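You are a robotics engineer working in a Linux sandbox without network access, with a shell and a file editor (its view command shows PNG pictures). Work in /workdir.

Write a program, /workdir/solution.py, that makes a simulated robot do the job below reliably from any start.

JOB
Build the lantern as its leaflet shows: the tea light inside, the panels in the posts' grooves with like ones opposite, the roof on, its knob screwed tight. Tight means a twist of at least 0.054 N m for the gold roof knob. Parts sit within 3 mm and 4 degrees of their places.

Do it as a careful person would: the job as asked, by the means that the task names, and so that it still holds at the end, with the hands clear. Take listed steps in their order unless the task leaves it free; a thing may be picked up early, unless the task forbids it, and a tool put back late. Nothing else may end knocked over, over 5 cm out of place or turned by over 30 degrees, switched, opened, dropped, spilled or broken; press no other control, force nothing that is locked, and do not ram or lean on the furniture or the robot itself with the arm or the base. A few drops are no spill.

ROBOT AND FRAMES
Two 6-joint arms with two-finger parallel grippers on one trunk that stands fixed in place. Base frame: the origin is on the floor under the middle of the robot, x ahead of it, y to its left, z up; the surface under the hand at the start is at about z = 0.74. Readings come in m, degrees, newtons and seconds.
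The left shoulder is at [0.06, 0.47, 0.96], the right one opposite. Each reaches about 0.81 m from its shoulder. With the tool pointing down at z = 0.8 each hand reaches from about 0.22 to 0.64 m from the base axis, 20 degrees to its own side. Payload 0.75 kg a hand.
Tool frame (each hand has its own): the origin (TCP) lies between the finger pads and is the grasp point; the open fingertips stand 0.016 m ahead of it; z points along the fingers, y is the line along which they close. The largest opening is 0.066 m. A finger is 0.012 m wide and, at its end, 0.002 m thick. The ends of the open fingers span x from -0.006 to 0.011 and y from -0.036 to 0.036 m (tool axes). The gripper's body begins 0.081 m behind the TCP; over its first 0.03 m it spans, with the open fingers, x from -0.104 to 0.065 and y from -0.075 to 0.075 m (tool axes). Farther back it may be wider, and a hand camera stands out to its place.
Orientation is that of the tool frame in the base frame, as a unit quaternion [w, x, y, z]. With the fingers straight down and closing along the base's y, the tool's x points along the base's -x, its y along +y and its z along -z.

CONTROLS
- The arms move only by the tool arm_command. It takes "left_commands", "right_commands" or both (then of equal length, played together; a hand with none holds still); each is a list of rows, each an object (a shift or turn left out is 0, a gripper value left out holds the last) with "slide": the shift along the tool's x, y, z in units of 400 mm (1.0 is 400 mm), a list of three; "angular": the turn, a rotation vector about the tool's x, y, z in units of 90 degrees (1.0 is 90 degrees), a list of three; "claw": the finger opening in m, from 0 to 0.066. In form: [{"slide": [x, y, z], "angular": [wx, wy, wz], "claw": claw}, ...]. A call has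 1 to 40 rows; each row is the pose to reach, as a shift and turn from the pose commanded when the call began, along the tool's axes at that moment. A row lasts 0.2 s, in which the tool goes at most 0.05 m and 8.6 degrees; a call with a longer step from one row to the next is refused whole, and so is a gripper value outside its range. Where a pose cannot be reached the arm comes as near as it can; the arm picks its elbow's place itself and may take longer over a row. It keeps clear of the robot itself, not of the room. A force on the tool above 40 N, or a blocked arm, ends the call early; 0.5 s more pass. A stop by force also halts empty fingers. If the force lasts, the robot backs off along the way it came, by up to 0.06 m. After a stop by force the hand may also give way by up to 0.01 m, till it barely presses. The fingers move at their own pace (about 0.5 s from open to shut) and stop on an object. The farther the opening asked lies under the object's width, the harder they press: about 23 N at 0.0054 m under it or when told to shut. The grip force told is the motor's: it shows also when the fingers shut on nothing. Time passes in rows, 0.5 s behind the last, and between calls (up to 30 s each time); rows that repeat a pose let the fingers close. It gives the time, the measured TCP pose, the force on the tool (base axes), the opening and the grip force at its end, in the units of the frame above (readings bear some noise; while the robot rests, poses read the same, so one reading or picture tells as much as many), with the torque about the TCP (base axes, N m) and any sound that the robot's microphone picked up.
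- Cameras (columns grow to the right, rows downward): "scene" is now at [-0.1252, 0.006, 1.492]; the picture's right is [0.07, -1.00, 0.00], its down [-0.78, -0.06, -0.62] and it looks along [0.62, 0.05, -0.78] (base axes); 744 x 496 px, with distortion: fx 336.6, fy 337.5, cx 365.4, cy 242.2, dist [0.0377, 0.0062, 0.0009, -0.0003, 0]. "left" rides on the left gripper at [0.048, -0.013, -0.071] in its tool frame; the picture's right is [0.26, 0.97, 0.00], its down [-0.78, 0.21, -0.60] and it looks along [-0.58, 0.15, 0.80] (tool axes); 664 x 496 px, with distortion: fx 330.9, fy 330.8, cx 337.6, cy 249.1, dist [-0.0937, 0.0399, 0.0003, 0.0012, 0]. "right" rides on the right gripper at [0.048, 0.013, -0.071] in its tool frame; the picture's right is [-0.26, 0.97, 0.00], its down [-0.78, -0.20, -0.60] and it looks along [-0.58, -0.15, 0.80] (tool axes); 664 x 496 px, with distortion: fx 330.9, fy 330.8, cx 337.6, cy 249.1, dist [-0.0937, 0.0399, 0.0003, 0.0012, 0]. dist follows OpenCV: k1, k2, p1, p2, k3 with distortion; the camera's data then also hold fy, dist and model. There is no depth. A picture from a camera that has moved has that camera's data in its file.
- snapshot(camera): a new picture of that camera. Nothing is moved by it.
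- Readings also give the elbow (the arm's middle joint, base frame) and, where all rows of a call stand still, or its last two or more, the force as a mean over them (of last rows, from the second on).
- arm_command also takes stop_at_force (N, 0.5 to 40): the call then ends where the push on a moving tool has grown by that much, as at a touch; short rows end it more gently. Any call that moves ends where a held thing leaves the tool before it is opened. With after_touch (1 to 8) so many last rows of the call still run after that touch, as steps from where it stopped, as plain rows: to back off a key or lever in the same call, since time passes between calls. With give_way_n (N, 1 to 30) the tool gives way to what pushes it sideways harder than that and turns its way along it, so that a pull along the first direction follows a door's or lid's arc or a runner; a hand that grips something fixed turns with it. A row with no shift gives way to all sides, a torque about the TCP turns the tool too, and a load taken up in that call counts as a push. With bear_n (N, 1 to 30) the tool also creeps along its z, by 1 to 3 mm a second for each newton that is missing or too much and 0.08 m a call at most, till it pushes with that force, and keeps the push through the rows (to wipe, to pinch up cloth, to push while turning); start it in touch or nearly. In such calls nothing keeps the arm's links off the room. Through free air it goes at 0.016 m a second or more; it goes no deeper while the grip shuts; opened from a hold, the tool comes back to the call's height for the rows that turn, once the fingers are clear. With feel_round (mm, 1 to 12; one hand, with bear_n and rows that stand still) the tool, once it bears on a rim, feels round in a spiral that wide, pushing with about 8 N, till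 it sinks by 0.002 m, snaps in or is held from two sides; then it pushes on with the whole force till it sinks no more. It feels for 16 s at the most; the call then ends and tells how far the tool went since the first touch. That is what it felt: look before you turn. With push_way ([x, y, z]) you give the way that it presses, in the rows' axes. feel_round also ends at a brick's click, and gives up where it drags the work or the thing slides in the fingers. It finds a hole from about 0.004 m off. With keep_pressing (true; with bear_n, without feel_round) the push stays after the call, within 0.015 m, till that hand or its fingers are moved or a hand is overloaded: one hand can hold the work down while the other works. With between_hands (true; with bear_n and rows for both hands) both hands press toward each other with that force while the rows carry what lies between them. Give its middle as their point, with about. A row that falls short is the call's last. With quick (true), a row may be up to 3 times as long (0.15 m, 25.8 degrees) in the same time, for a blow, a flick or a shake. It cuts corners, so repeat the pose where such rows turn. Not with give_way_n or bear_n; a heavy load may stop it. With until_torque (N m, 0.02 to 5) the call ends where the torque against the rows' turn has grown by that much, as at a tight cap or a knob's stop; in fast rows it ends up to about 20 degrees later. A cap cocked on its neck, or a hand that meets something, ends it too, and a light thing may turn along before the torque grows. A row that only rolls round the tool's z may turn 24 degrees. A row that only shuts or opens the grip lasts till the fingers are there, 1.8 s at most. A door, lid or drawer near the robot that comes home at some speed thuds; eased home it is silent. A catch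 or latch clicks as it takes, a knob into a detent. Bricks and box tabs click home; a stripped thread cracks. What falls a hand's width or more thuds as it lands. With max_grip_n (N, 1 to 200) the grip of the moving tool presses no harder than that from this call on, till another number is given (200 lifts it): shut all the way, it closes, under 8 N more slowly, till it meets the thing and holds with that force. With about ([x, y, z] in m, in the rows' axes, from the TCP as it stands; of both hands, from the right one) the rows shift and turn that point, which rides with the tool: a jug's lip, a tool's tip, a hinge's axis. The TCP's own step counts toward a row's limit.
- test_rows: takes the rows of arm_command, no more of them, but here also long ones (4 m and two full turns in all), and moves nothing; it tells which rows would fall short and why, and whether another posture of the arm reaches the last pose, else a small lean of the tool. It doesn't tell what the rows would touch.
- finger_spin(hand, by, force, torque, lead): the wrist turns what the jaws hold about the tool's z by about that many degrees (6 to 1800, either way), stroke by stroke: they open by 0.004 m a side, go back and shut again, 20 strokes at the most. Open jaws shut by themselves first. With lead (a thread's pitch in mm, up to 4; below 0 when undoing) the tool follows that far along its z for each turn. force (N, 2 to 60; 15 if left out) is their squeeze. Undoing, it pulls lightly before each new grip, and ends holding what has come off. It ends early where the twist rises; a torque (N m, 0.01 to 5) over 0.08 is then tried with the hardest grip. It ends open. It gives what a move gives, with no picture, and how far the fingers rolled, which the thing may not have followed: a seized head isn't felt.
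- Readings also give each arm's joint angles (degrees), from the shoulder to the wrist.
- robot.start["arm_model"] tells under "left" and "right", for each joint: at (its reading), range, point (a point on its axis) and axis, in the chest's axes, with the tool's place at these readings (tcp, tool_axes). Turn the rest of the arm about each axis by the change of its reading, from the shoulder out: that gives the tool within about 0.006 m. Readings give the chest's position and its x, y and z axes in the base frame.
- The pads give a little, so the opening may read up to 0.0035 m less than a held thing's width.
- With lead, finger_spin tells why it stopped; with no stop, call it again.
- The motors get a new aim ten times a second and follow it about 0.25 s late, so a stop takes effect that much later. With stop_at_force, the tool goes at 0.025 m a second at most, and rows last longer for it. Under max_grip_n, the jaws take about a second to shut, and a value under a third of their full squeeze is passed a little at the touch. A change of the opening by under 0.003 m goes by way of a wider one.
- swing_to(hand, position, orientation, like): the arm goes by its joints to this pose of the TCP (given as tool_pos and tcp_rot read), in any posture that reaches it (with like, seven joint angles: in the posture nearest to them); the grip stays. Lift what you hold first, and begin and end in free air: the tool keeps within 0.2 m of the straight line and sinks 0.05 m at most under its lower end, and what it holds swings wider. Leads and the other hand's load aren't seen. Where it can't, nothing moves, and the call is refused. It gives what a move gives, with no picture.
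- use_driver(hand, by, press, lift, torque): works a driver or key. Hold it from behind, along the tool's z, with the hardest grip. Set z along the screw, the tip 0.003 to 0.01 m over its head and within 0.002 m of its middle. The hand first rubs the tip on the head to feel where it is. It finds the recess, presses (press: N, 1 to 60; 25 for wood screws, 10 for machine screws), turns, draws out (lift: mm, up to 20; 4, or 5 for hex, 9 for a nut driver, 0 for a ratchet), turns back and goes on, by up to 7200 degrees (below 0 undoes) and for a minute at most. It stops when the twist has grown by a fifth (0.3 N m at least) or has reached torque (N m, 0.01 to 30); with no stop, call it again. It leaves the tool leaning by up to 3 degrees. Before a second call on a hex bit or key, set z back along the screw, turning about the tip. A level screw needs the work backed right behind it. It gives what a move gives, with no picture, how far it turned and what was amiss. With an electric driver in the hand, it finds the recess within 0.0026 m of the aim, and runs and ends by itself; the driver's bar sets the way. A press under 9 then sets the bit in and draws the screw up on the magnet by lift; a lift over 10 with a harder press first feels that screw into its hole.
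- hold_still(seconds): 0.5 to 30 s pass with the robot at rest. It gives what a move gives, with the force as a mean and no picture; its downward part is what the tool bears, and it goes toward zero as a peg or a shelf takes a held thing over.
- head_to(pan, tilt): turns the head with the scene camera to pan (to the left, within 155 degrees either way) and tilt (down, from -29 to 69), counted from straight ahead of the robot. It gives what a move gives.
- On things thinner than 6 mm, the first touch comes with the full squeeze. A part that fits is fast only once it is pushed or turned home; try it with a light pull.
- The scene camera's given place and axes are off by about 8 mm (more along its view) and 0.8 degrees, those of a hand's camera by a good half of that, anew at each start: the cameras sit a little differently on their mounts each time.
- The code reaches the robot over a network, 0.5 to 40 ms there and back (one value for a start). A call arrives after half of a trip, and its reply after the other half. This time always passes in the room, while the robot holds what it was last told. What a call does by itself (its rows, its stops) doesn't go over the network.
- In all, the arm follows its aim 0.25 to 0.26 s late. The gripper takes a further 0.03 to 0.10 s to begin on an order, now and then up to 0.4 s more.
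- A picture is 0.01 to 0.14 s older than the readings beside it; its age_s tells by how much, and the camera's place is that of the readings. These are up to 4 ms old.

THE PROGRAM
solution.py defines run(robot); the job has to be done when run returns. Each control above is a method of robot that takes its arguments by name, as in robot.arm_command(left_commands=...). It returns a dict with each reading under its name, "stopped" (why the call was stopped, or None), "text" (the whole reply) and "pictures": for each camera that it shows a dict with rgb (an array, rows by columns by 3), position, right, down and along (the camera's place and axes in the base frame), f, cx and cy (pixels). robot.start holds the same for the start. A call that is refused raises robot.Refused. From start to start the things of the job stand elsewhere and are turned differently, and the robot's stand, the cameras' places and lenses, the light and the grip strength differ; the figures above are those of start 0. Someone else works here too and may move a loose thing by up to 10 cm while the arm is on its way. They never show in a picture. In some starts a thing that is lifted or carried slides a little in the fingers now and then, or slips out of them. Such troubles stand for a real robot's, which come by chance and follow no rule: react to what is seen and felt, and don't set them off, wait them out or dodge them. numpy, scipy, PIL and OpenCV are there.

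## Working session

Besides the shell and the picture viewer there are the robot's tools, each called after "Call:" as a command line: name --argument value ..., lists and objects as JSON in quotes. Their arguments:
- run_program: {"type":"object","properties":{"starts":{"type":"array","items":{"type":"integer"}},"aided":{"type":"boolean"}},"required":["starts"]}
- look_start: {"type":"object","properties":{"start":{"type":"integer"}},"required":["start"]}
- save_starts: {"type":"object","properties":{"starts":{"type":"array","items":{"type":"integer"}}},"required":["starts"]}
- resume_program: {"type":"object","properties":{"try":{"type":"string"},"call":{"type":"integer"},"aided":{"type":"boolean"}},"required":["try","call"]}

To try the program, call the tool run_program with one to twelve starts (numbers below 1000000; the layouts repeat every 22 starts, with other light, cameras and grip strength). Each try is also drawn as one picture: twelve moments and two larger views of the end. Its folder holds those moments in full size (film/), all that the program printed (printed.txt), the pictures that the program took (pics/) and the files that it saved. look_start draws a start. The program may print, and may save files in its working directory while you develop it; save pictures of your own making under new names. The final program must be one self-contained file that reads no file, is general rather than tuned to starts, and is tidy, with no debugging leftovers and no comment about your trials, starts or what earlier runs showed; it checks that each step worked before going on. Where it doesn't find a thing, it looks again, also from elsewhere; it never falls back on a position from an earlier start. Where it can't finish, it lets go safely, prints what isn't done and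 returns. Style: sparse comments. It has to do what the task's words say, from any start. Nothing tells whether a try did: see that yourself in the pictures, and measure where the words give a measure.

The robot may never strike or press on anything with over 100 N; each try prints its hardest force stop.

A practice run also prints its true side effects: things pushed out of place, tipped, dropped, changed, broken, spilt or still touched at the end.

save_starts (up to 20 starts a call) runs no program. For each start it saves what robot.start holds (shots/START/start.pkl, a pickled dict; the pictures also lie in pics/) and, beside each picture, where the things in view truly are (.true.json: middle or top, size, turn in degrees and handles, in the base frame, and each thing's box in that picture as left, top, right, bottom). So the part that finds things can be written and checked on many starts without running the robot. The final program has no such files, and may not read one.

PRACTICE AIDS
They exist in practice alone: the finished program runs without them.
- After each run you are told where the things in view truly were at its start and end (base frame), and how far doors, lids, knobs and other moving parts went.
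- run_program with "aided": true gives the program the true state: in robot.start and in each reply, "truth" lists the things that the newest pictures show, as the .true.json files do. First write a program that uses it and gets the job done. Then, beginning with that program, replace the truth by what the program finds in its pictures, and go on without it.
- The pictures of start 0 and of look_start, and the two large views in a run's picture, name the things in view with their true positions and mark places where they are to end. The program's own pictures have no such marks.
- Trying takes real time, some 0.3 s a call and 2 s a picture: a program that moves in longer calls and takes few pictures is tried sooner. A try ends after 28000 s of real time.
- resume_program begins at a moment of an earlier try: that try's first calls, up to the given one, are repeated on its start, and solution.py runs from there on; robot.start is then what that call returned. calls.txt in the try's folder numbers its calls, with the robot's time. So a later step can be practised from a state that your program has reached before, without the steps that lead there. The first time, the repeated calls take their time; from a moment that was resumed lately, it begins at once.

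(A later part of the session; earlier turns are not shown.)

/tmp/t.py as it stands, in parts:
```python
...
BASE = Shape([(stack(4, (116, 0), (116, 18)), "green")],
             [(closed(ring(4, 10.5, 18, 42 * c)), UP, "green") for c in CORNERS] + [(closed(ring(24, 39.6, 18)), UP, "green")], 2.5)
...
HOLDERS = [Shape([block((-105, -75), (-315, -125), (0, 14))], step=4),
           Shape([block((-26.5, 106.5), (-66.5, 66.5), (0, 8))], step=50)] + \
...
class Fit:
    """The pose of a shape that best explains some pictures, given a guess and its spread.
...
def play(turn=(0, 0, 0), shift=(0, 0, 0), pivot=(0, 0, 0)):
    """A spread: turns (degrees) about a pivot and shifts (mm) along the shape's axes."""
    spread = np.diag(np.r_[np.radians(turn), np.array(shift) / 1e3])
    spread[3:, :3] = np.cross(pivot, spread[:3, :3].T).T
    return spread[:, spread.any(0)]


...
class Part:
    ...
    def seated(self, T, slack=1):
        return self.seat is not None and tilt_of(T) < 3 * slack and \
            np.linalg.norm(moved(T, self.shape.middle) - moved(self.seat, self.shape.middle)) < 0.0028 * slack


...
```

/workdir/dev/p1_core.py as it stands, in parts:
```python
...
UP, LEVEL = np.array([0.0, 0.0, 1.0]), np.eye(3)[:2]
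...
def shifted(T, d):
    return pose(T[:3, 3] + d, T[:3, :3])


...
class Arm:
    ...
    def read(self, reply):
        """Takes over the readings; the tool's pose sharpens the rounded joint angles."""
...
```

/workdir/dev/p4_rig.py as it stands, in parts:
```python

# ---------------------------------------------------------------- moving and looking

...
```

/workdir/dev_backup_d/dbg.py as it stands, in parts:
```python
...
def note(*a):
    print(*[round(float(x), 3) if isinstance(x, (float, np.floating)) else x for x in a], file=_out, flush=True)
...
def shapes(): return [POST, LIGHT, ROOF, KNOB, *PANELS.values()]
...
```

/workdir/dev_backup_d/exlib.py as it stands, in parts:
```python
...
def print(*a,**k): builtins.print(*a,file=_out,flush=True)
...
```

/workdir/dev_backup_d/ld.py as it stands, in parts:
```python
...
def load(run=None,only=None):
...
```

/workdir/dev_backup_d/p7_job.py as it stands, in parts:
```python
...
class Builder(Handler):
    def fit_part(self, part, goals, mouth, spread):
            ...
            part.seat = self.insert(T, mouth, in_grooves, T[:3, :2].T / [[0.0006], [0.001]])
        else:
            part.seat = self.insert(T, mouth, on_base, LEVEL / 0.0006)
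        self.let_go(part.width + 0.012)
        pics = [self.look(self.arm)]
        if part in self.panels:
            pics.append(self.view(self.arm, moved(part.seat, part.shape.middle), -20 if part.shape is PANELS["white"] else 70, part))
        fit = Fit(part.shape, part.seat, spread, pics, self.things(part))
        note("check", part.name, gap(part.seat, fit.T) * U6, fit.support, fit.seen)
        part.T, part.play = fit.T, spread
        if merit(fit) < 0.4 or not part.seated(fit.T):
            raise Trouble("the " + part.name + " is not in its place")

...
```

View /tmp/m.png

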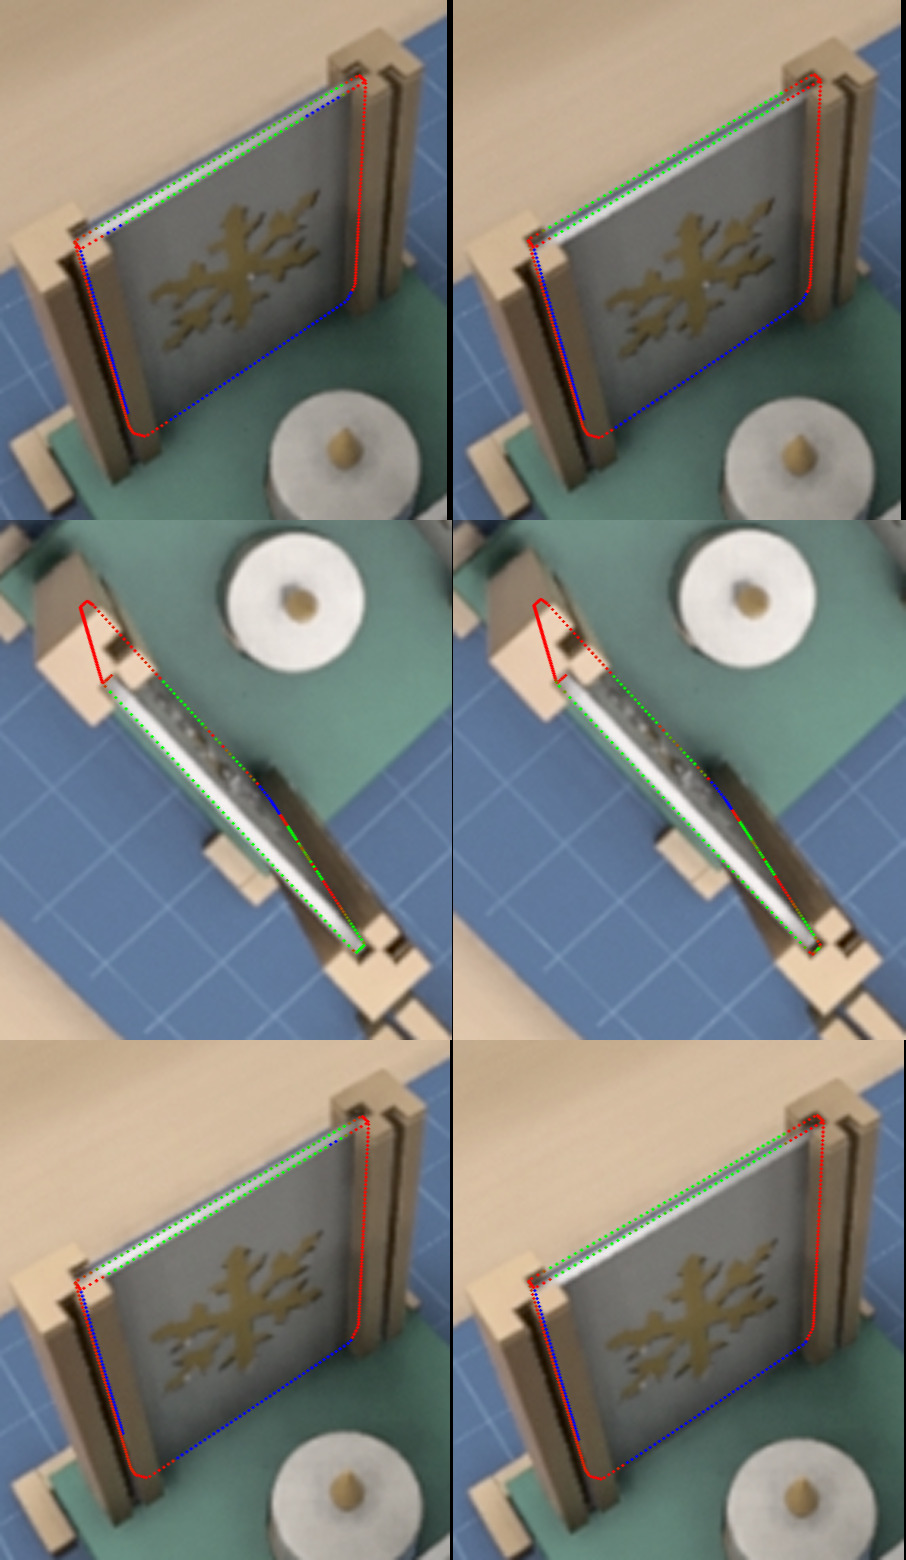

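```bash
cd /workdir/dev; grep -n "def seated" -A8 p*.py; cat > t_snug.py <<'E'
exec(open('ld.py').read().split("if __name__")[0])
import re
def state(run,tag):
    class U(pickle.Unpickler):
        def persistent_load(s, i): return shapes()[i]
    flat, arms, parts, *_ = U(open(run+'state_%s.pkl'%tag,'rb')).load()
    return flat,parts
spread=play((1, 1.5, 1), (1, 1, 4))
for run in sorted(glob.glob('/workdir/runs/051*/'))+sorted(glob.glob('/workdir/runs/049*/'))[:6]:
    L=open(run+'out.txt').read().split('\n'); nums=[]; k=6; done=set()
    for l in L:
        if l.startswith('  pic'): nums.append(int(l.split()[1]))
        if l.startswith('=== state panel'): k+=1
        if l.startswith('check panel'):
            flat,parts=state(run,'panel%d'%k); prev=state(run,'panel%d'%(k-1) if k>6 else 'post5')[1]
            me=[p for p,o in zip(parts,prev) if p['done'] and not o['done']][0]
            things=[(h,np.eye(4)) for h in HOLDERS]+[(BASE,flat['base'])]+[(p['shape'],p['T']) for p in parts if p is not me]
            pics=list(load(run.split('/')[-2],nums[-2:]).values()); s=''
            for dz in (0,3,4.5,8):
                seat=shifted(me['seat'],-dz*1e-3*UP)
                a,b=[Fit(me['shape'],seat,sp,pics,things) for sp in (spread,play((1,1,1),(1,1,0)))]
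                s+=' | %.1f %.2f %.2f'%((a.T-seat)[2,3]*1e3,a.support,b.support-a.support)
            print(run[-4:-1],k,s)
E
python3 t_snug.py
```

```text
p3_plan.py:54:    def seated(self, T, slack=1):
p3_plan.py-55-        return self.seat is not None and tilt_of(T) < 3 * slack and \
p3_plan.py-56-            np.linalg.norm(moved(T, self.shape.middle) - moved(self.seat, self.shape.middle)) < 0.0028 * slack
p3_plan.py-57-
p3_plan.py-58-
p3_plan.py-59-QUARTERS, AROUND = range(0, 360, 90), range(0, 360, 15)
p3_plan.py-60-SCREWING_GRIPS = grips([(0, 0, 15)], AROUND, (0,), PAD * UP)
p3_plan.py-61-
p3_plan.py-62-
245 6  | -0.0 0.98 -0.01 | 3.0 0.98 -0.23 | 4.5 0.98 -0.30 | 7.9 0.98 -0.40
245 7  | 2.8 0.98 -0.03 | 5.8 0.97 -0.16 | 7.3 0.97 -0.25 | 10.8 0.97 -0.32
245 7  | 0.1 0.99 -0.01 | 3.2 0.99 -0.11 | 4.6 0.98 -0.22 | 8.1 0.98 -0.54
245 8  | 0.3 0.82 -0.00 | 3.2 0.82 -0.27 | 4.7 0.83 -0.28 | 8.2 0.82 -0.36
245 9  | 0.4 0.84 -0.03 | 3.4 0.84 -0.26 | 5.0 0.83 -0.23 | 8.4 0.84 -0.29
246 6  | 0.3 0.96 -0.00 | 3.3 0.96 -0.14 | 4.8 0.97 -0.19 | 8.2 0.94 -0.53
246 7  | 0.2 0.97 0.00 | 3.2 0.97 -0.18 | 4.7 0.97 -0.14 | 8.1 0.96 -0.53
246 8  | 0.1 0.85 0.01 | 3.1 0.85 -0.31 | 4.6 0.85 -0.35 | 8.1 0.84 -0.47
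246 9  | 0.2 0.77 0.01 | 3.2 0.78 -0.31 | 4.7 0.77 -0.28 | 8.2 0.77 -0.39
248 6  | 0.0 0.98 -0.00 | 3.0 0.98 -0.13 | 4.5 0.98 -0.18 | 8.0 0.98 -0.52
248 7  | -0.1 0.99 -0.00 | 2.9 0.99 -0.12 | 4.4 0.99 -0.14 | 7.9 0.98 -0.25
248 8  | 0.4 0.85 -0.03 | 3.4 0.88 -0.50 | 4.8 0.89 -0.42 | 8.3 0.89 -0.53
248 9  | 0.4 0.77 -0.01 | 3.4 0.78 -0.32 | 4.8 0.78 -0.32 | 8.4 0.78 -0.40
252 6  | 0.3 0.98 0.01 | 3.3 0.97 -0.10 | 4.8 0.95 -0.27 | 8.3 0.94 -0.48
252 7  | 0.1 0.97 -0.00 | 3.1 0.96 -0.09 | 4.6 0.96 -0.29 | 8.1 0.96 -0.50
252 8  | 0.4 0.88 -0.03 | 3.4 0.89 -0.42 | 4.9 0.90 -0.42 | 8.4 0.90 -0.53
252 9  | 0.6 0.78 -0.04 | 3.5 0.78 -0.32 | 5.0 0.78 -0.33 | 8.5 0.78 -0.40
229 6  | 0.7 0.96 -0.01 | 3.7 0.96 -0.20 | 5.2 0.96 -0.28 | 8.7 0.96 -0.34
229 7  | 0.4 0.82 0.12 | 3.4 0.83 -0.06 | 4.9 0.83 -0.12 | 8.2 0.97 -0.32
229 8  | 0.0 0.82 0.00 | 3.0 0.81 -0.30 | 4.5 0.82 -0.33 | 8.0 0.82 -0.43
229 9  | -0.3 0.72 -0.01 | 2.7 0.72 -0.13 | 4.2 0.72 -0.16 | 7.8 0.74 -0.22
230 6  | 0.2 0.97 -0.01 | 3.2 0.97 -0.15 | 4.7 0.97 -0.21 | 8.2 0.97 -0.51
230 7  | 0.2 0.98 0.00 | 3.2 0.99 -0.16 | 4.7 0.98 -0.17 | 8.1 0.99 -0.49
230 8  | 0.2 0.83 0.00 | 3.2 0.84 -0.35 | 4.7 0.84 -0.35 | 8.2 0.86 -0.49
230 9  | 0.1 0.77 0.01 | 3.1 0.77 -0.30 | 4.6 0.77 -0.30 | 8.1 0.76 -0.38
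234 6  | 0.0 0.95 0.00 | 3.0 0.95 -0.11 | 4.5 0.95 -0.16 | 8.0 0.95 -0.33
234 7  | -0.1 0.99 -0.00 | 2.9 0.99 -0.10 | 4.4 0.99 -0.13 | 7.9 0.99 -0.29
234 8  | 0.0 0.86 0.00 | 3.0 0.87 -0.30 | 4.5 0.87 -0.38 | 8.0 0.87 -0.51
234 9  | 0.1 0.82 -0.00 | 3.1 0.82 -0.26 | 4.6 0.82 -0.32 | 8.1 0.81 -0.42
235 6  | 0.1 0.99 0.00 | 3.1 0.99 -0.11 | 4.6 0.99 -0.29 | 8.1 0.99 -0.54
235 7  | 0.3 0.99 -0.00 | 3.3 0.98 -0.11 | 4.8 0.99 -0.30 | 8.3 0.98 -0.56
235 8  | 0.5 0.86 -0.03 | 3.5 0.87 -0.41 | 5.0 0.86 -0.40 | 8.5 0.86 -0.50
235 9  | 0.2 0.77 -0.01 | 3.2 0.77 -0.31 | 4.7 0.77 -0.30 | 8.2 0.76 -0.37
236 6  | 0.5 0.96 0.03 | 3.6 0.96 -0.23 | 5.0 0.97 -0.32 | 8.5 0.96 -0.37
236 7  | 0.5 0.96 -0.02 | 3.5 0.96 -0.23 | 5.0 0.96 -0.31 | 8.4 0.97 -0.35
236 8  | 0.1 0.84 0.01 | 3.1 0.84 -0.31 | 4.6 0.84 -0.35 | 8.1 0.84 -0.47
236 9  | 0.5 0.82 -0.02 | 3.6 0.80 -0.20 | 5.1 0.80 -0.21 | 8.5 0.82 -0.29
237 6  | 0.3 0.99 -0.01 | 3.3 0.99 -0.10 | 4.8 0.99 -0.32 | 8.4 0.98 -0.51
237 7  | 0.1 0.99 0.00 | 3.1 0.99 -0.10 | 4.6 0.99 -0.21 | 8.1 0.99 -0.58
237 8  | 0.3 0.83 -0.00 | 3.3 0.84 -0.37 | 4.8 0.80 -0.31 | 8.3 0.82 -0.44
237 9  | 0.3 0.75 0.02 | 3.3 0.73 -0.26 | 4.8 0.73 -0.26 | 8.3 0.72 -0.33
```

```bash
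cd /workdir/dev; grep -n "BASE_SIDE" p*.py; python3 - <<'E'
s=open('p7_job.py').read()
old="""        note("check", part.name,"""
new="""        if part in self.panels and not part.seated(fit.T):
            # an edge in the background can pass for the panel's top
            down = Fit(part.shape, part.seat, play((1, 1, 1), (1, 1, 0)), pics, self.things(part))
            fit = down if down.support > fit.support - 0.05 else fit
"""+old
assert s.count(old)==1
open('p7_job.py','w').write(s.replace(old,new))
E
sed -n 1,32p p1_core.py
```

```text
p1_core.py:15:BASE_SIDE, BASE_TOP = 0.116, 0.018
"""Builds the lantern kit. Poses are 4x4 matrices in the frame of the project board's top face."""
import contextlib
import copy
import itertools
import math

import cv2
import numpy as np
from scipy.spatial import ConvexHull, cKDTree
from scipy.spatial.transform import Rotation

TABLE_HEIGHT = 0.74
BOARD = np.array([0.33, 0.72, 0.012])
GRID = 0.0254
BASE_SIDE, BASE_TOP = 0.116, 0.018
NEST = np.array([0.04, 0.0, 0.0])
UP, LEVEL = np.array([0.0, 0.0, 1.0]), np.eye(3)[:2]
# log(red / green) and log(blue / green) under neutral light, and how far shading spreads them
HUES = {"blue": (-0.31, 0.30, 0.13), "green": (-0.47, -0.11, 0.16), "wood": (0.15, -0.24, 0.11),
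        "gold": (0.16, -0.53, 0.15), "white": (0.0, -0.03, 0.08), "red": (0.8, -0.05, 0.3)}


class Trouble(Exception):
    """A step did not work out."""


class OutOfReach(Trouble):
    """No grip of this arm serves."""


# ---------------------------------------------------------------- geometry
```

```bash
cd /workdir/dev; sed -i 's/^BASE_SIDE, BASE_TOP = 0.116, 0.018/BASE_TOP = 0.018/' p1_core.py; sed -i 's/-- moving and looking$/-- moving/' p4_rig.py; python3 strip.py /workdir/solution.py; cp ../solution.py final_v4.txt; grep -nE "\b(note|mark|hear|keep|show)\(" ../solution.py; cd ..; python3 -B -c "import solution; print('ok')"
```

```text
unused attr open 619
1844 lines; longest [133, 133, 135, 135, 136, 136, 137, 140]
ok
```

Call:
run_program --starts '[256,257,258,259,260,261,262,263,264,265,266,267]' --aided false

```text
start 256: the program ran to its end; ended at 707 s after 528 calls; force stops 0; side effects: none; picture: runs/052_start256/film.png
truly, at the start (base frame, m): battery tea light middle [0.355, 0.319, 0.771], turned -77.0 degrees; grooved corner post middle [0.41, -0.125, 0.809], turned 0.0 degrees; grooved corner post middle [0.41, -0.175, 0.809], turned 0.0 degrees; grooved corner post middle [0.41, -0.225, 0.809], turned 90.0 degrees; grooved corner post middle [0.41, -0.275, 0.809], turned -90.0 degrees; white snowflake panel middle [0.599, 0.17, 0.8], turned -90.0 degrees; red star panel middle [0.559, -0.25, 0.8], turned -90.0 degrees; white snowflake panel middle [0.599, -0.13, 0.8], turned -90.0 degrees; red star panel middle [0.559, 0.29, 0.8], turned -90.0 degrees; lantern roof middle [0.474, 0.278, 0.781], turned -105.0 degrees; gold roof knob middle [0.338, -0.268, 0.767], turned -111.0 degrees; blue project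 board middle [0.5, 0.02, 0.754], turned -90.0 degrees; lantern base middle [0.54, 0.02, 0.761], turned -90.0 degrees
truly, at the end (base frame, m): grooved corner post middle [0.489, -0.04, 0.813], turned -179.0 degrees; grooved corner post middle [0.49, 0.044, 0.813], turned 90.0 degrees; grooved corner post middle [0.574, 0.044, 0.813], turned 0.0 degrees; white snowflake panel middle [0.489, 0.002, 0.818], turned -90.0 degrees; red star panel middle [0.532, 0.044, 0.818], turned 180.0 degrees; lantern roof middle [0.532, 0.002, 0.892], turned -89.0 degrees; gold roof knob middle [0.532, 0.002, 0.93], turned 23.0 degrees; red mailer right front ear middle [0.375, 0.595, 0.741], turned to -0.0 degrees (shut 90.0, open 0.0); red mailer front wall middle [0.374, 0.71, 0.741], turned to 0.0 degrees (shut 90.0, open 0.0); red mailer right wall top middle [0.46, 0.554, 0.741], turned to 0.0 degrees (shut 90.0, open 0.0); red mailer right outer wall middle [0.46, 0.587, 0.741], turned to -0.0 degrees (shut 90.0, open 0.0); red mailer right inner wall middle [0.46, 0.522, 0.741], turned to 0.0 degrees (shut 90.0, open 0.0); red mailer middle [0.46, 0.71, 0.741], turned -90.0 degrees; red mailer right back ear middle [0.544, 0.595, 0.741], turned to 0.0 degrees (shut 90.0, open 0.0); red mailer left front ear middle [0.375, 0.825, 0.741], turned to -0.0 degrees (shut 90.0, open 0.0); red mailer back wall middle [0.546, 0.71, 0.741], turned to -0.0 degrees (shut 90.0, open 0.0)
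truly, parts that move: red mailer right front ear turns from 90 (shut) to 0 (open) degrees: -0 at the start, -0 to -0 on the way, -0 at the end; red mailer right wall top turns from 90 (shut) to 0 (open) degrees: 0 at the start, 0 to 0 on the way, 0 at the end; red mailer right outer wall turns from 90 (shut) to 0 (open) degrees: -0 at the start, -0 to -0 on the way, -0 at the end; red mailer right inner wall turns from 90 (shut) to 0 (open) degrees: 0 at the start, 0 to 0 on the way, 0 at the end; red mailer front wall turns from 90 (shut) to 0 (open) degrees: 0 at the start, 0 to 0 on the way, 0 at the end; red mailer right back ear turns from 90 (shut) to 0 (open) degrees: 0 at the start, 0 to 0 on the way, 0 at the end; red mailer left front ear turns from 90 (shut) to 0 (open) degrees: -0 at the start, -0 to -0 on the way, -0 at the end; red mailer back wall turns from 90 (shut) to 0 (open) degrees: -0 at the start, -0 to -0 on the way, -0 at the end
The lantern is built.

start 257: the program ran to its end; ended at 806 s after 606 calls; force stops 0; side effects: none; picture: runs/052_start257/film.png
truly, at the start (base frame, m): battery tea light middle [0.568, 0.275, 0.771], turned -128.0 degrees; grooved corner post middle [0.36, -0.125, 0.809], turned 0.0 degrees; grooved corner post middle [0.36, -0.175, 0.809], turned 0.0 degrees; grooved corner post middle [0.36, -0.225, 0.809], turned 90.0 degrees; grooved corner post middle [0.36, -0.275, 0.809], turned -90.0 degrees; white snowflake panel middle [0.549, 0.17, 0.8], turned -90.0 degrees; red star panel middle [0.509, -0.25, 0.8], turned -90.0 degrees; white snowflake panel middle [0.549, -0.13, 0.8], turned -90.0 degrees; red star panel middle [0.509, 0.29, 0.8], turned -90.0 degrees; lantern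 roof middle [0.321, 0.354, 0.78], turned -176.0 degrees; gold roof knob middle [0.418, -0.242, 0.767], turned -53.0 degrees; blue project board middle [0.45, 0.02, 0.754], turned -90.0 degrees; lantern base middle [0.49, 0.02, 0.761], turned -90.0 degrees
truly, at the end (base frame, m): grooved corner post middle [0.438, -0.043, 0.813], turned 179.0 degrees; grooved corner post middle [0.438, 0.041, 0.813], turned 89.0 degrees; grooved corner post middle [0.522, 0.041, 0.813], turned -1.0 degrees; white snowflake panel middle [0.438, -0.001, 0.818], turned -91.0 degrees; red star panel middle [0.481, 0.041, 0.818], turned 179.0 degrees; lantern roof middle [0.48, -0.001, 0.892], turned -180.0 degrees; gold roof knob middle [0.48, -0.001, 0.93], turned -104.0 degrees; red mailer right front ear middle [0.325, 0.595, 0.741], turned to -0.0 degrees (shut 90.0, open 0.0); red mailer right wall top middle [0.41, 0.554, 0.741], turned to 0.0 degrees (shut 90.0, open 0.0); red mailer right outer wall middle [0.41, 0.587, 0.741], turned to -0.0 degrees (shut 90.0, open 0.0); red mailer right inner wall middle [0.41, 0.522, 0.741], turned to 0.0 degrees (shut 90.0, open 0.0); red mailer front wall middle [0.324, 0.71, 0.741], turned to 0.0 degrees (shut 90.0, open 0.0); red mailer middle [0.41, 0.71, 0.741], turned -90.0 degrees; red mailer right back ear middle [0.495, 0.595, 0.741], turned to 0.0 degrees (shut 90.0, open 0.0); address label middle [0.576, 0.46, 0.815], turned -90.0 degrees; red mailer back wall middle [0.496, 0.71, 0.741], turned to -0.0 degrees (shut 90.0, open 0.0)
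truly, parts that move: red mailer right front ear turns from 90 (shut) to 0 (open) degrees: -0 at the start, -0 to -0 on the way, -0 at the end; red mailer right wall top turns from 90 (shut) to 0 (open) degrees: 0 at the start, 0 to 0 on the way, 0 at the end; red mailer right outer wall turns from 90 (shut) to 0 (open) degrees: -0 at the start, -0 to -0 on the way, -0 at the end; red mailer right inner wall turns from 90 (shut) to 0 (open) degrees: 0 at the start, 0 to 0 on the way, 0 at the end; red mailer front wall turns from 90 (shut) to 0 (open) degrees: 0 at the start, 0 to 0 on the way, 0 at the end; red mailer right back ear turns from 90 (shut) to 0 (open) degrees: 0 at the start, 0 to 0 on the way, 0 at the end; red mailer back wall turns from 90 (shut) to 0 (open) degrees: -0 at the start, -0 to -0 on the way, -0 at the end
The lantern is built.

start 258: the program ran to its end; ended at 757 s after 574 calls; force stops 0; side effects: none; picture: runs/052_start258/film.png
truly, at the start (base frame, m): battery tea light middle [0.335, -0.015, 0.771], turned -89.0 degrees; grooved corner post middle [0.36, -0.125, 0.809], turned 0.0 degrees; grooved corner post middle [0.36, -0.175, 0.809], turned 0.0 degrees; grooved corner post middle [0.36, -0.225, 0.809], turned 90.0 degrees; grooved corner post middle [0.36, -0.275, 0.809], turned -90.0 degrees; white snowflake panel middle [0.549, 0.17, 0.8], turned -90.0 degrees; red star panel middle [0.509, -0.25, 0.8], turned -90.0 degrees; white snowflake panel middle [0.549, -0.13, 0.8], turned -90.0 degrees; red star panel middle [0.509, 0.29, 0.8], turned -90.0 degrees; lantern roof middle [0.337, 0.347, 0.781], turned 48.0 degrees; blue project board middle [0.45, 0.02, 0.754], turned -90.0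 degrees; lantern base middle [0.49, 0.02, 0.761], turned -90.0 degrees
truly, at the end (base frame, m): grooved corner post middle [0.44, -0.037, 0.813], turned -179.0 degrees; grooved corner post middle [0.441, 0.047, 0.813], turned 90.0 degrees; grooved corner post middle [0.525, 0.046, 0.813], turned 1.0 degrees; white snowflake panel middle [0.441, 0.004, 0.818], turned -90.0 degrees; red star panel middle [0.483, 0.047, 0.818], turned 180.0 degrees; lantern roof middle [0.483, 0.005, 0.892], turned -89.0 degrees; gold roof knob middle [0.483, 0.005, 0.93], turned 125.0 degrees; red mailer right front ear middle [0.325, 0.595, 0.741], turned to -0.0 degrees (shut 90.0, open 0.0); red mailer right wall top middle [0.41, 0.554, 0.741], turned to 0.0 degrees (shut 90.0, open 0.0); red mailer right outer wall middle [0.41, 0.587, 0.741], turned to -0.0 degrees (shut 90.0, open 0.0); red mailer right inner wall middle [0.41, 0.522, 0.741], turned to 0.0 degrees (shut 90.0, open 0.0); red mailer front wall middle [0.324, 0.71, 0.741], turned to 0.0 degrees (shut 90.0, open 0.0); red mailer middle [0.41, 0.71, 0.741], turned -90.0 degrees; red mailer right back ear middle [0.495, 0.595, 0.741], turned to 0.0 degrees (shut 90.0, open 0.0); address label middle [0.576, 0.46, 0.815], turned -90.0 degrees; red mailer back wall middle [0.496, 0.71, 0.741], turned to -0.0 degrees (shut 90.0, open 0.0)
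truly, parts that move: red mailer right front ear turns from 90 (shut) to 0 (open) degrees: -0 at the start, -0 to -0 on the way, -0 at the end; red mailer right wall top turns from 90 (shut) to 0 (open) degrees: 0 at the start, 0 to 0 on the way, 0 at the end; red mailer right outer wall turns from 90 (shut) to 0 (open) degrees: -0 at the start, -0 to -0 on the way, -0 at the end; red mailer right inner wall turns from 90 (shut) to 0 (open) degrees: 0 at the start, 0 to 0 on the way, 0 at the end; red mailer front wall turns from 90 (shut) to 0 (open) degrees: 0 at the start, 0 to 0 on the way, 0 at the end; red mailer right back ear turns from 90 (shut) to 0 (open) degrees: 0 at the start, 0 to 0 on the way, 0 at the end; red mailer back wall turns from 90 (shut) to 0 (open) degrees: -0 at the start, -0 to -0 on the way, -0 at the end
The lantern is built.

start 259: the program ran to its end; ended at 635 s after 470 calls; force stops 0; side effects: none; picture: runs/052_start259/film.png
truly, at the start (base frame, m): battery tea light middle [0.425, 0.099, 0.771], turned -102.0 degrees; grooved corner post middle [0.36, -0.175, 0.809], turned 0.0 degrees; grooved corner post middle [0.36, -0.225, 0.809], turned 0.0 degrees; grooved corner post middle [0.36, -0.275, 0.809], turned 90.0 degrees; grooved corner post middle [0.36, -0.325, 0.809], turned -90.0 degrees; white snowflake panel middle [0.549, 0.12, 0.8], turned -90.0 degrees; red star panel middle [0.509, -0.3, 0.8], turned -90.0 degrees; white snowflake panel middle [0.549, -0.18, 0.8], turned -90.0 degrees; red star panel middle [0.509, 0.24, 0.8], turned -90.0 degrees; lantern roof middle [0.33, 0.261, 0.781], turned -79.0 degrees; gold roof knob middle [0.465, -0.37, 0.767], turned 176.0 degrees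; blue project board middle [0.45, -0.03, 0.754], turned -90.0 degrees; lantern base middle [0.49, -0.03, 0.761], turned -90.0 degrees; lantern leaflet middle [0.778, 0.042, 0.873], turned -93.0 degrees
truly, at the end (base frame, m): grooved corner post middle [0.441, -0.089, 0.813], turned -179.0 degrees; grooved corner post middle [0.441, -0.005, 0.813], turned 91.0 degrees; grooved corner post middle [0.525, -0.004, 0.813], turned 1.0 degrees; white snowflake panel middle [0.441, -0.047, 0.818], turned -90.0 degrees; red star panel middle [0.483, -0.004, 0.818], turned -180.0 degrees; lantern roof middle [0.483, -0.047, 0.892], turned -179.0 degrees; gold roof knob middle [0.483, -0.047, 0.93], turned -90.0 degrees; red mailer right front ear middle [0.325, 0.545, 0.741], turned to -0.0 degrees (shut 90.0, open 0.0); red mailer front wall middle [0.324, 0.66, 0.741], turned to 0.0 degrees (shut 90.0, open 0.0); red mailer right outer wall middle [0.41, 0.537, 0.741], turned to -0.0 degrees (shut 90.0, open 0.0); red mailer right wall top middle [0.41, 0.504, 0.741], turned to 0.0 degrees (shut 90.0, open 0.0); red mailer right inner wall middle [0.41, 0.472, 0.741], turned to 0.0 degrees (shut 90.0, open 0.0); red mailer middle [0.41, 0.66, 0.741], turned -90.0 degrees; red mailer right back ear middle [0.495, 0.545, 0.741], turned to 0.0 degrees (shut 90.0, open 0.0); red mailer left front ear middle [0.325, 0.775, 0.741], turned to -0.0 degrees (shut 90.0, open 0.0); red mailer back wall middle [0.496, 0.66, 0.741], turned to -0.0 degrees (shut 90.0, open 0.0)
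truly, parts that move: red mailer right front ear turns from 90 (shut) to 0 (open) degrees: -0 at the start, -0 to -0 on the way, -0 at the end; red mailer front wall turns from 90 (shut) to 0 (open) degrees: 0 at the start, 0 to 0 on the way, 0 at the end; red mailer right outer wall turns from 90 (shut) to 0 (open) degrees: -0 at the start, -0 to -0 on the way, -0 at the end; red mailer right wall top turns from 90 (shut) to 0 (open) degrees: 0 at the start, 0 to 0 on the way, 0 at the end; red mailer right inner wall turns from 90 (shut) to 0 (open) degrees: 0 at the start, 0 to 0 on the way, 0 at the end; red mailer right back ear turns from 90 (shut) to 0 (open) degrees: 0 at the start, 0 to 0 on the way, 0 at the end; red mailer left front ear turns from 90 (shut) to 0 (open) degrees: -0 at the start, -0 to -0 on the way, -0 at the end; red mailer back wall turns from 90 (shut) to 0 (open) degrees: -0 at the start, -0 to -0 on the way, -0 at the end
The lantern is built.

start 260: the program ran to its end; ended at 694 s after 517 calls; force stops 0; side effects: none; picture: runs/052_start260/film.png
truly, at the start (base frame, m): battery tea light middle [0.392, 0.03, 0.771], turned 93.0 degrees; grooved corner post middle [0.41, -0.175, 0.809], turned 0.0 degrees; grooved corner post middle [0.41, -0.225, 0.809], turned 0.0 degrees; grooved corner post middle [0.41, -0.275, 0.809], turned 90.0 degrees; grooved corner post middle [0.41, -0.325, 0.809], turned -90.0 degrees; white snowflake panel middle [0.599, 0.12, 0.8], turned -90.0 degrees; red star panel middle [0.559, -0.3, 0.8], turned -90.0 degrees; white snowflake panel middle [0.599, -0.18, 0.8], turned -90.0 degrees; red star panel middle [0.559, 0.24, 0.8], turned -90.0 degrees; lantern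 roof middle [0.362, 0.289, 0.78], turned -90.0 degrees; gold roof knob middle [0.489, 0.156, 0.767], turned -71.0 degrees; blue project board middle [0.5, -0.03, 0.754], turned -90.0 degrees; lantern base middle [0.54, -0.03, 0.761], turned -90.0 degrees
truly, at the end (base frame, m): grooved corner post middle [0.492, -0.089, 0.813], turned 179.0 degrees; grooved corner post middle [0.492, -0.005, 0.813], turned 89.0 degrees; grooved corner post middle [0.576, -0.005, 0.813], turned 0.0 degrees; white snowflake panel middle [0.492, -0.047, 0.818], turned -91.0 degrees; red star panel middle [0.535, -0.005, 0.818], turned 179.0 degrees; lantern roof middle [0.534, -0.047, 0.892], turned 90.0 degrees; gold roof knob middle [0.534, -0.047, 0.93], turned 44.0 degrees; red mailer right front ear middle [0.375, 0.545, 0.741], turned to -0.0 degrees (shut 90.0, open 0.0); red mailer front wall middle [0.374, 0.66, 0.741], turned to 0.0 degrees (shut 90.0, open 0.0); red mailer right outer wall middle [0.46, 0.537, 0.741], turned to -0.0 degrees (shut 90.0, open 0.0); red mailer right wall top middle [0.46, 0.504, 0.741], turned to 0.0 degrees (shut 90.0, open 0.0); red mailer right inner wall middle [0.46, 0.472, 0.741], turned to 0.0 degrees (shut 90.0, open 0.0); red mailer middle [0.46, 0.66, 0.741], turned -90.0 degrees; red mailer left front ear middle [0.375, 0.775, 0.741], turned to -0.0 degrees (shut 90.0, open 0.0); red mailer right back ear middle [0.545, 0.545, 0.741], turned to 0.0 degrees (shut 90.0, open 0.0); red mailer back wall middle [0.546, 0.66, 0.741], turned to -0.0 degrees (shut 90.0, open 0.0)
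truly, parts that move: red mailer right front ear turns from 90 (shut) to 0 (open) degrees: -0 at the start, -0 to -0 on the way, -0 at the end; red mailer front wall turns from 90 (shut) to 0 (open) degrees: 0 at the start, 0 to 0 on the way, 0 at the end; red mailer right outer wall turns from 90 (shut) to 0 (open) degrees: -0 at the start, -0 to -0 on the way, -0 at the end; red mailer right wall top turns from 90 (shut) to 0 (open) degrees: 0 at the start, 0 to 0 on the way, 0 at the end; red mailer right inner wall turns from 90 (shut) to 0 (open) degrees: 0 at the start, 0 to 0 on the way, 0 at the end; red mailer right back ear turns from 90 (shut) to 0 (open) degrees: 0 at the start, 0 to 0 on the way, 0 at the end; red mailer left front ear turns from 90 (shut) to 0 (open) degrees: -0 at the start, -0 to -0 on the way, -0 at the end; red mailer back wall turns from 90 (shut) to 0 (open) degrees: -0 at the start, -0 to -0 on the way, -0 at the end
The lantern is built.

start 261: the program ran to its end; ended at 638 s after 463 calls; force stops 0; side effects: none; picture: runs/052_start261/film.png
truly, at the start (base frame, m): battery tea light middle [0.328, 0.004, 0.771], turned -46.0 degrees; grooved corner post middle [0.31, -0.225, 0.809], turned 0.0 degrees; grooved corner post middle [0.31, -0.275, 0.809], turned 0.0 degrees; grooved corner post middle [0.31, -0.325, 0.809], turned 90.0 degrees; grooved corner post middle [0.31, -0.375, 0.809], turned -90.0 degrees; white snowflake panel middle [0.499, 0.07, 0.8], turned -90.0 degrees; red star panel middle [0.459, -0.35, 0.8], turned -90.0 degrees; white snowflake panel middle [0.499, -0.23, 0.8], turned -90.0 degrees; red star panel middle [0.459, 0.19, 0.8], turned -90.0 degrees; lantern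 roof middle [0.375, 0.13, 0.781], turned 162.0 degrees; gold roof knob middle [0.407, -0.205, 0.767], turned 93.0 degrees; blue project board middle [0.4, -0.08, 0.754], turned -90.0 degrees; lantern base middle [0.44, -0.08, 0.761], turned -90.0 degrees
truly, at the end (base frame, m): grooved corner post middle [0.39, -0.136, 0.813], turned -180.0 degrees; grooved corner post middle [0.39, -0.052, 0.813], turned 89.0 degrees; grooved corner post middle [0.474, -0.053, 0.813], turned -1.0 degrees; white snowflake panel middle [0.39, -0.095, 0.818], turned -91.0 degrees; red star panel middle [0.433, -0.053, 0.818], turned 179.0 degrees; lantern roof middle [0.433, -0.094, 0.892], turned 90.0 degrees; gold roof knob middle [0.433, -0.094, 0.93], turned -52.0 degrees; red mailer front wall middle [0.274, 0.61, 0.741], turned to 0.0 degrees (shut 90.0, open 0.0); red mailer right front ear middle [0.275, 0.495, 0.741], turned to -0.0 degrees (shut 90.0, open 0.0); red mailer middle [0.36, 0.61, 0.741], turned -90.0 degrees; red mailer right outer wall middle [0.36, 0.487, 0.741], turned to -0.0 degrees (shut 90.0, open 0.0); red mailer right wall top middle [0.36, 0.454, 0.741], turned to 0.0 degrees (shut 90.0, open 0.0); red mailer right inner wall middle [0.36, 0.422, 0.741], turned to 0.0 degrees (shut 90.0, open 0.0); red mailer back wall middle [0.446, 0.61, 0.741], turned to -0.0 degrees (shut 90.0, open 0.0); red mailer left front ear middle [0.275, 0.725, 0.741], turned to -0.0 degrees (shut 90.0, open 0.0); red mailer right back ear middle [0.445, 0.495, 0.741], turned to 0.0 degrees (shut 90.0, open 0.0)
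truly, parts that move: red mailer front wall turns from 90 (shut) to 0 (open) degrees: 0 at the start, 0 to 0 on the way, 0 at the end; red mailer right front ear turns from 90 (shut) to 0 (open) degrees: -0 at the start, -0 to -0 on the way, -0 at the end; red mailer right outer wall turns from 90 (shut) to 0 (open) degrees: -0 at the start, -0 to -0 on the way, -0 at the end; red mailer right wall top turns from 90 (shut) to 0 (open) degrees: 0 at the start, 0 to 0 on the way, 0 at the end; red mailer right inner wall turns from 90 (shut) to 0 (open) degrees: 0 at the start, 0 to 0 on the way, 0 at the end; red mailer right back ear turns from 90 (shut) to 0 (open) degrees: 0 at the start, 0 to 0 on the way, 0 at the end; red mailer back wall turns from 90 (shut) to 0 (open) degrees: -0 at the start, -0 to -0 on the way, -0 at the end; red mailer left front ear turns from 90 (shut) to 0 (open) degrees: -0 at the start, -0 to -0 on the way, -0 at the end
The lantern is built.

start 262: the program ran to its end; ended at 723 s after 561 calls; force stops 0; side effects: none; picture: runs/052_start262/film.png
truly, at the start (base frame, m): battery tea light middle [0.545, -0.238, 0.771], turned 97.0 degrees; grooved corner post middle [0.41, -0.275, 0.809], turned 0.0 degrees; grooved corner post middle [0.41, -0.325, 0.809], turned 0.0 degrees; grooved corner post middle [0.41, -0.375, 0.809], turned 90.0 degrees; grooved corner post middle [0.41, -0.425, 0.809], turned -90.0 degrees; white snowflake panel middle [0.599, 0.02, 0.8], turned -90.0 degrees; red star panel middle [0.559, -0.4, 0.8], turned -90.0 degrees; white snowflake panel middle [0.599, -0.28, 0.8], turned -90.0 degrees; red star panel middle [0.559, 0.14, 0.8], turned -90.0 degrees; lantern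 roof middle [0.436, 0.212, 0.781], turned 115.0 degrees; gold roof knob middle [0.511, -0.419, 0.767], turned -143.0 degrees; blue project board middle [0.5, -0.13, 0.754], turned -90.0 degrees; lantern base middle [0.54, -0.13, 0.761], turned -90.0 degrees
truly, at the end (base frame, m): grooved corner post middle [0.492, -0.187, 0.813], turned -179.0 degrees; grooved corner post middle [0.493, -0.103, 0.813], turned 91.0 degrees; grooved corner post middle [0.577, -0.103, 0.813], turned 1.0 degrees; white snowflake panel middle [0.493, -0.145, 0.818], turned -90.0 degrees; red star panel middle [0.535, -0.103, 0.818], turned 180.0 degrees; lantern roof middle [0.535, -0.145, 0.893], turned 91.0 degrees; gold roof knob middle [0.535, -0.145, 0.93], turned 79.0 degrees; red mailer front wall middle [0.374, 0.56, 0.741], turned to 0.0 degrees (shut 90.0, open 0.0); red mailer left front ear middle [0.375, 0.675, 0.741], turned to -0.0 degrees (shut 90.0, open 0.0); red mailer right front ear middle [0.375, 0.445, 0.741], turned to -0.0 degrees (shut 90.0, open 0.0); red mailer middle [0.46, 0.56, 0.741], turned -90.0 degrees; red mailer left outer wall middle [0.46, 0.683, 0.741], turned to -0.0 degrees (shut 90.0, open 0.0); red mailer right outer wall middle [0.46, 0.437, 0.741], turned to -0.0 degrees (shut 90.0, open 0.0); red mailer left wall top middle [0.46, 0.716, 0.741], turned to 0.0 degrees (shut 90.0, open 0.0); red mailer right wall top middle [0.46, 0.404, 0.741], turned to 0.0 degrees (shut 90.0, open 0.0); red mailer left inner wall middle [0.46, 0.748, 0.741], turned to 0.0 degrees (shut 90.0, open 0.0)
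truly, parts that move: red mailer front wall turns from 90 (shut) to 0 (open) degrees: 0 at the start, 0 to 0 on the way, 0 at the end; red mailer left front ear turns from 90 (shut) to 0 (open) degrees: -0 at the start, -0 to -0 on the way, -0 at the end; red mailer right front ear turns from 90 (shut) to 0 (open) degrees: -0 at the start, -0 to -0 on the way, -0 at the end; red mailer left outer wall turns from 90 (shut) to 0 (open) degrees: -0 at the start, -0 to -0 on the way, -0 at the end; red mailer right inner wall turns from 90 (shut) to 0 (open) degrees: 0 at the start, 0 to 0 on the way, 0 at the end; red mailer right outer wall turns from 90 (shut) to 0 (open) degrees: -0 at the start, -0 to -0 on the way, -0 at the end; red mailer right wall top turns from 90 (shut) to 0 (open) degrees: 0 at the start, 0 to 0 on the way, 0 at the end; red mailer right back ear turns from 90 (shut) to 0 (open) degrees: 0 at the start, 0 to 0 on the way, 0 at the end
The lantern is built.

start 263: the program ran to its end; ended at 892 s after 649 calls; force stops 0; side effects: none; picture: runs/052_start263/film.png
truly, at the start (base frame, m): battery tea light middle [0.52, 0.399, 0.771], turned -64.0 degrees; grooved corner post middle [0.31, -0.075, 0.809], turned 0.0 degrees; grooved corner post middle [0.31, -0.125, 0.809], turned 0.0 degrees; grooved corner post middle [0.31, -0.175, 0.809], turned 90.0 degrees; grooved corner post middle [0.31, -0.225, 0.809], turned -90.0 degrees; white snowflake panel middle [0.499, 0.22, 0.8], turned -90.0 degrees; red star panel middle [0.459, -0.2, 0.8], turned -90.0 degrees; white snowflake panel middle [0.499, -0.08, 0.8], turned -90.0 degrees; red star panel middle [0.459, 0.34, 0.8], turned -90.0 degrees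; lantern roof middle [0.376, 0.377, 0.781], turned 100.0 degrees; gold roof knob middle [0.509, -0.231, 0.767], turned -104.0 degrees; lantern base middle [0.44, 0.07, 0.761], turned -90.0 degrees; blue project board middle [0.4, 0.07, 0.754], turned -90.0 degrees; lantern leaflet middle [0.725, 0.121, 0.873], turned -101.0 degrees
truly, at the end (base frame, m): grooved corner post middle [0.39, 0.012, 0.813], turned -179.0 degrees; grooved corner post middle [0.39, 0.096, 0.813], turned 91.0 degrees; grooved corner post middle [0.474, 0.096, 0.813], turned 1.0 degrees; white snowflake panel middle [0.39, 0.053, 0.818], turned -90.0 degrees; red star panel middle [0.432, 0.096, 0.818], turned -180.0 degrees; lantern roof middle [0.432, 0.054, 0.892], turned 1.0 degrees; gold roof knob middle [0.432, 0.054, 0.93], turned 19.0 degrees; red mailer right inner wall middle [0.36, 0.572, 0.741], turned to 0.0 degrees (shut 90.0, open 0.0); red mailer right wall top middle [0.36, 0.604, 0.741], turned to 0.0 degrees (shut 90.0, open 0.0); red mailer right front ear middle [0.275, 0.645, 0.741], turned to -0.0 degrees (shut 90.0, open 0.0); red mailer right outer wall middle [0.36, 0.637, 0.741], turned to -0.0 degrees (shut 90.0, open 0.0); address label middle [0.526, 0.51, 0.815], turned -90.0 degrees; red mailer right back ear middle [0.445, 0.645, 0.741], turned to 0.0 degrees (shut 90.0, open 0.0); red mailer front wall middle [0.274, 0.76, 0.741], turned to 0.0 degrees (shut 90.0, open 0.0); red mailer middle [0.36, 0.76, 0.741], turned -90.0 degrees; label feeder middle [0.566, 0.51, 0.777], turned -90.0 degrees
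truly, parts that move: red mailer right inner wall turns from 90 (shut) to 0 (open) degrees: 0 at the start, 0 to 0 on the way, 0 at the end; red mailer right front ear turns from 90 (shut) to 0 (open) degrees: -0 at the start, -0 to -0 on the way, -0 at the end; red mailer right wall top turns from 90 (shut) to 0 (open) degrees: 0 at the start, 0 to 0 on the way, 0 at the end; red mailer right outer wall turns from 90 (shut) to 0 (open) degrees: -0 at the start, -0 to -0 on the way, -0 at the end; red mailer right back ear turns from 90 (shut) to 0 (open) degrees: 0 at the start, 0 to 0 on the way, 0 at the end; red mailer right lid wing turns from 90 (shut) to 0 (open) degrees: 0 at the start, 0 to 0 on the way, 0 at the end; red mailer front wall turns from 90 (shut) to 0 (open) degrees: 0 at the start, 0 to 0 on the way, 0 at the end
Sliding the board: a hand has lost its stand
The lantern is built.

start 264: the program ran to its end; ended at 692 s after 533 calls; force stops 0; side effects: none; picture: runs/052_start264/film.png
truly, at the start (base frame, m): battery tea light middle [0.46, -0.081, 0.771], turned 3.0 degrees; grooved corner post middle [0.41, -0.125, 0.809], turned 0.0 degrees; grooved corner post middle [0.41, -0.175, 0.809], turned 0.0 degrees; grooved corner post middle [0.41, -0.225, 0.809], turned 90.0 degrees; grooved corner post middle [0.41, -0.275, 0.809], turned -90.0 degrees; white snowflake panel middle [0.599, 0.17, 0.8], turned -90.0 degrees; red star panel middle [0.559, -0.25, 0.8], turned -90.0 degrees; white snowflake panel middle [0.599, -0.13, 0.8], turned -90.0 degrees; red star panel middle [0.559, 0.29, 0.8], turned -90.0 degrees; lantern roof middle [0.403, 0.241, 0.781], turned -149.0 degrees; gold roof knob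 middle [0.356, 0.063, 0.767], turned -175.0 degrees; blue project board middle [0.5, 0.02, 0.754], turned -90.0 degrees; lantern base middle [0.54, 0.02, 0.761], turned -90.0 degrees
truly, at the end (base frame, m): grooved corner post middle [0.494, -0.037, 0.813], turned -179.0 degrees; grooved corner post middle [0.494, 0.047, 0.813], turned 91.0 degrees; grooved corner post middle [0.578, 0.047, 0.813], turned 1.0 degrees; white snowflake panel middle [0.494, 0.004, 0.818], turned -90.0 degrees; red star panel middle [0.536, 0.047, 0.818], turned 180.0 degrees; lantern roof middle [0.536, 0.005, 0.892], turned 91.0 degrees; gold roof knob middle [0.536, 0.005, 0.93], turned 15.0 degrees; red mailer right front ear middle [0.375, 0.595, 0.741], turned to -0.0 degrees (shut 90.0, open 0.0); red mailer front wall middle [0.374, 0.71, 0.741], turned to 0.0 degrees (shut 90.0, open 0.0); red mailer right wall top middle [0.46, 0.554, 0.741], turned to 0.0 degrees (shut 90.0, open 0.0); red mailer right outer wall middle [0.46, 0.587, 0.741], turned to -0.0 degrees (shut 90.0, open 0.0); red mailer right inner wall middle [0.46, 0.522, 0.741], turned to 0.0 degrees (shut 90.0, open 0.0); red mailer middle [0.46, 0.71, 0.741], turned -90.0 degrees; red mailer right back ear middle [0.544, 0.595, 0.741], turned to 0.0 degrees (shut 90.0, open 0.0); red mailer left front ear middle [0.375, 0.825, 0.741], turned to -0.0 degrees (shut 90.0, open 0.0); address label middle [0.625, 0.46, 0.815], turned -90.0 degrees
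truly, parts that move: red mailer right front ear turns from 90 (shut) to 0 (open) degrees: -0 at the start, -0 to -0 on the way, -0 at the end; red mailer right wall top turns from 90 (shut) to 0 (open) degrees: 0 at the start, 0 to 0 on the way, 0 at the end; red mailer right outer wall turns from 90 (shut) to 0 (open) degrees: -0 at the start, -0 to -0 on the way, -0 at the end; red mailer right inner wall turns from 90 (shut) to 0 (open) degrees: 0 at the start, 0 to 0 on the way, 0 at the end; red mailer front wall turns from 90 (shut) to 0 (open) degrees: 0 at the start, 0 to 0 on the way, 0 at the end; red mailer right back ear turns from 90 (shut) to 0 (open) degrees: 0 at the start, 0 to 0 on the way, 0 at the end; red mailer left front ear turns from 90 (shut) to 0 (open) degrees: -0 at the start, -0 to -0 on the way, -0 at the end
The lantern is built.

start 265: the program ran to its end; ended at 807 s after 622 calls; force stops 0; side effects: none; picture: runs/052_start265/film.png
truly, at the start (base frame, m): battery tea light middle [0.426, 0.222, 0.771], turned 3.0 degrees; grooved corner post middle [0.31, -0.125, 0.809], turned 0.0 degrees; grooved corner post middle [0.31, -0.175, 0.809], turned 0.0 degrees; grooved corner post middle [0.31, -0.225, 0.809], turned 90.0 degrees; grooved corner post middle [0.31, -0.275, 0.809], turned -90.0 degrees; white snowflake panel middle [0.499, 0.17, 0.8], turned -90.0 degrees; red star panel middle [0.459, -0.25, 0.8], turned -90.0 degrees; white snowflake panel middle [0.499, -0.13, 0.8], turned -90.0 degrees; red star panel middle [0.459, 0.29, 0.8], turned -90.0 degrees; lantern roof middle [0.334, 0.23, 0.781], turned -87.0 degrees; gold roof knob middle [0.558, 0.13, 0.767], turned -53.0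 degrees; lantern base middle [0.44, 0.02, 0.761], turned -90.0 degrees; blue project board middle [0.4, 0.02, 0.754], turned -90.0 degrees; address label middle [0.525, 0.46, 0.815], turned -90.0 degrees
truly, at the end (base frame, m): grooved corner post middle [0.389, -0.041, 0.813], turned 179.0 degrees; grooved corner post middle [0.39, 0.043, 0.813], turned 89.0 degrees; grooved corner post middle [0.474, 0.041, 0.813], turned -1.0 degrees; white snowflake panel middle [0.39, 0.0, 0.818], turned -91.0 degrees; red star panel middle [0.433, 0.042, 0.818], turned 179.0 degrees; lantern roof middle [0.432, 0.001, 0.892], turned 180.0 degrees; gold roof knob middle [0.432, 0.001, 0.93], turned 18.0 degrees; red mailer right front ear middle [0.275, 0.595, 0.741], turned to -0.0 degrees (shut 90.0, open 0.0); red mailer right wall top middle [0.36, 0.554, 0.741], turned to 0.0 degrees (shut 90.0, open 0.0); red mailer right outer wall middle [0.36, 0.587, 0.741], turned to -0.0 degrees (shut 90.0, open 0.0); red mailer right inner wall middle [0.36, 0.522, 0.741], turned to 0.0 degrees (shut 90.0, open 0.0); red mailer front wall middle [0.274, 0.71, 0.741], turned to 0.0 degrees (shut 90.0, open 0.0); red mailer right back ear middle [0.444, 0.595, 0.741], turned to 0.0 degrees (shut 90.0, open 0.0); red mailer middle [0.36, 0.71, 0.741], turned -90.0 degrees; address label middle [0.525, 0.46, 0.815], turned -90.0 degrees; red mailer back wall middle [0.446, 0.71, 0.741], turned to -0.0 degrees (shut 90.0, open 0.0)
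truly, parts that move: red mailer right front ear turns from 90 (shut) to 0 (open) degrees: -0 at the start, -0 to -0 on the way, -0 at the end; red mailer right wall top turns from 90 (shut) to 0 (open) degrees: 0 at the start, 0 to 0 on the way, 0 at the end; red mailer right outer wall turns from 90 (shut) to 0 (open) degrees: -0 at the start, -0 to -0 on the way, -0 at the end; red mailer right inner wall turns from 90 (shut) to 0 (open) degrees: 0 at the start, 0 to 0 on the way, 0 at the end; red mailer front wall turns from 90 (shut) to 0 (open) degrees: 0 at the start, 0 to 0 on the way, 0 at the end; red mailer right back ear turns from 90 (shut) to 0 (open) degrees: 0 at the start, 0 to 0 on the way, 0 at the end; red mailer back wall turns from 90 (shut) to 0 (open) degrees: -0 at the start, -0 to -0 on the way, -0 at the end
The lantern is built.

start 266: the program ran to its end; ended at 761 s after 574 calls; force stops 0; side effects: none; picture: runs/052_start266/film.png
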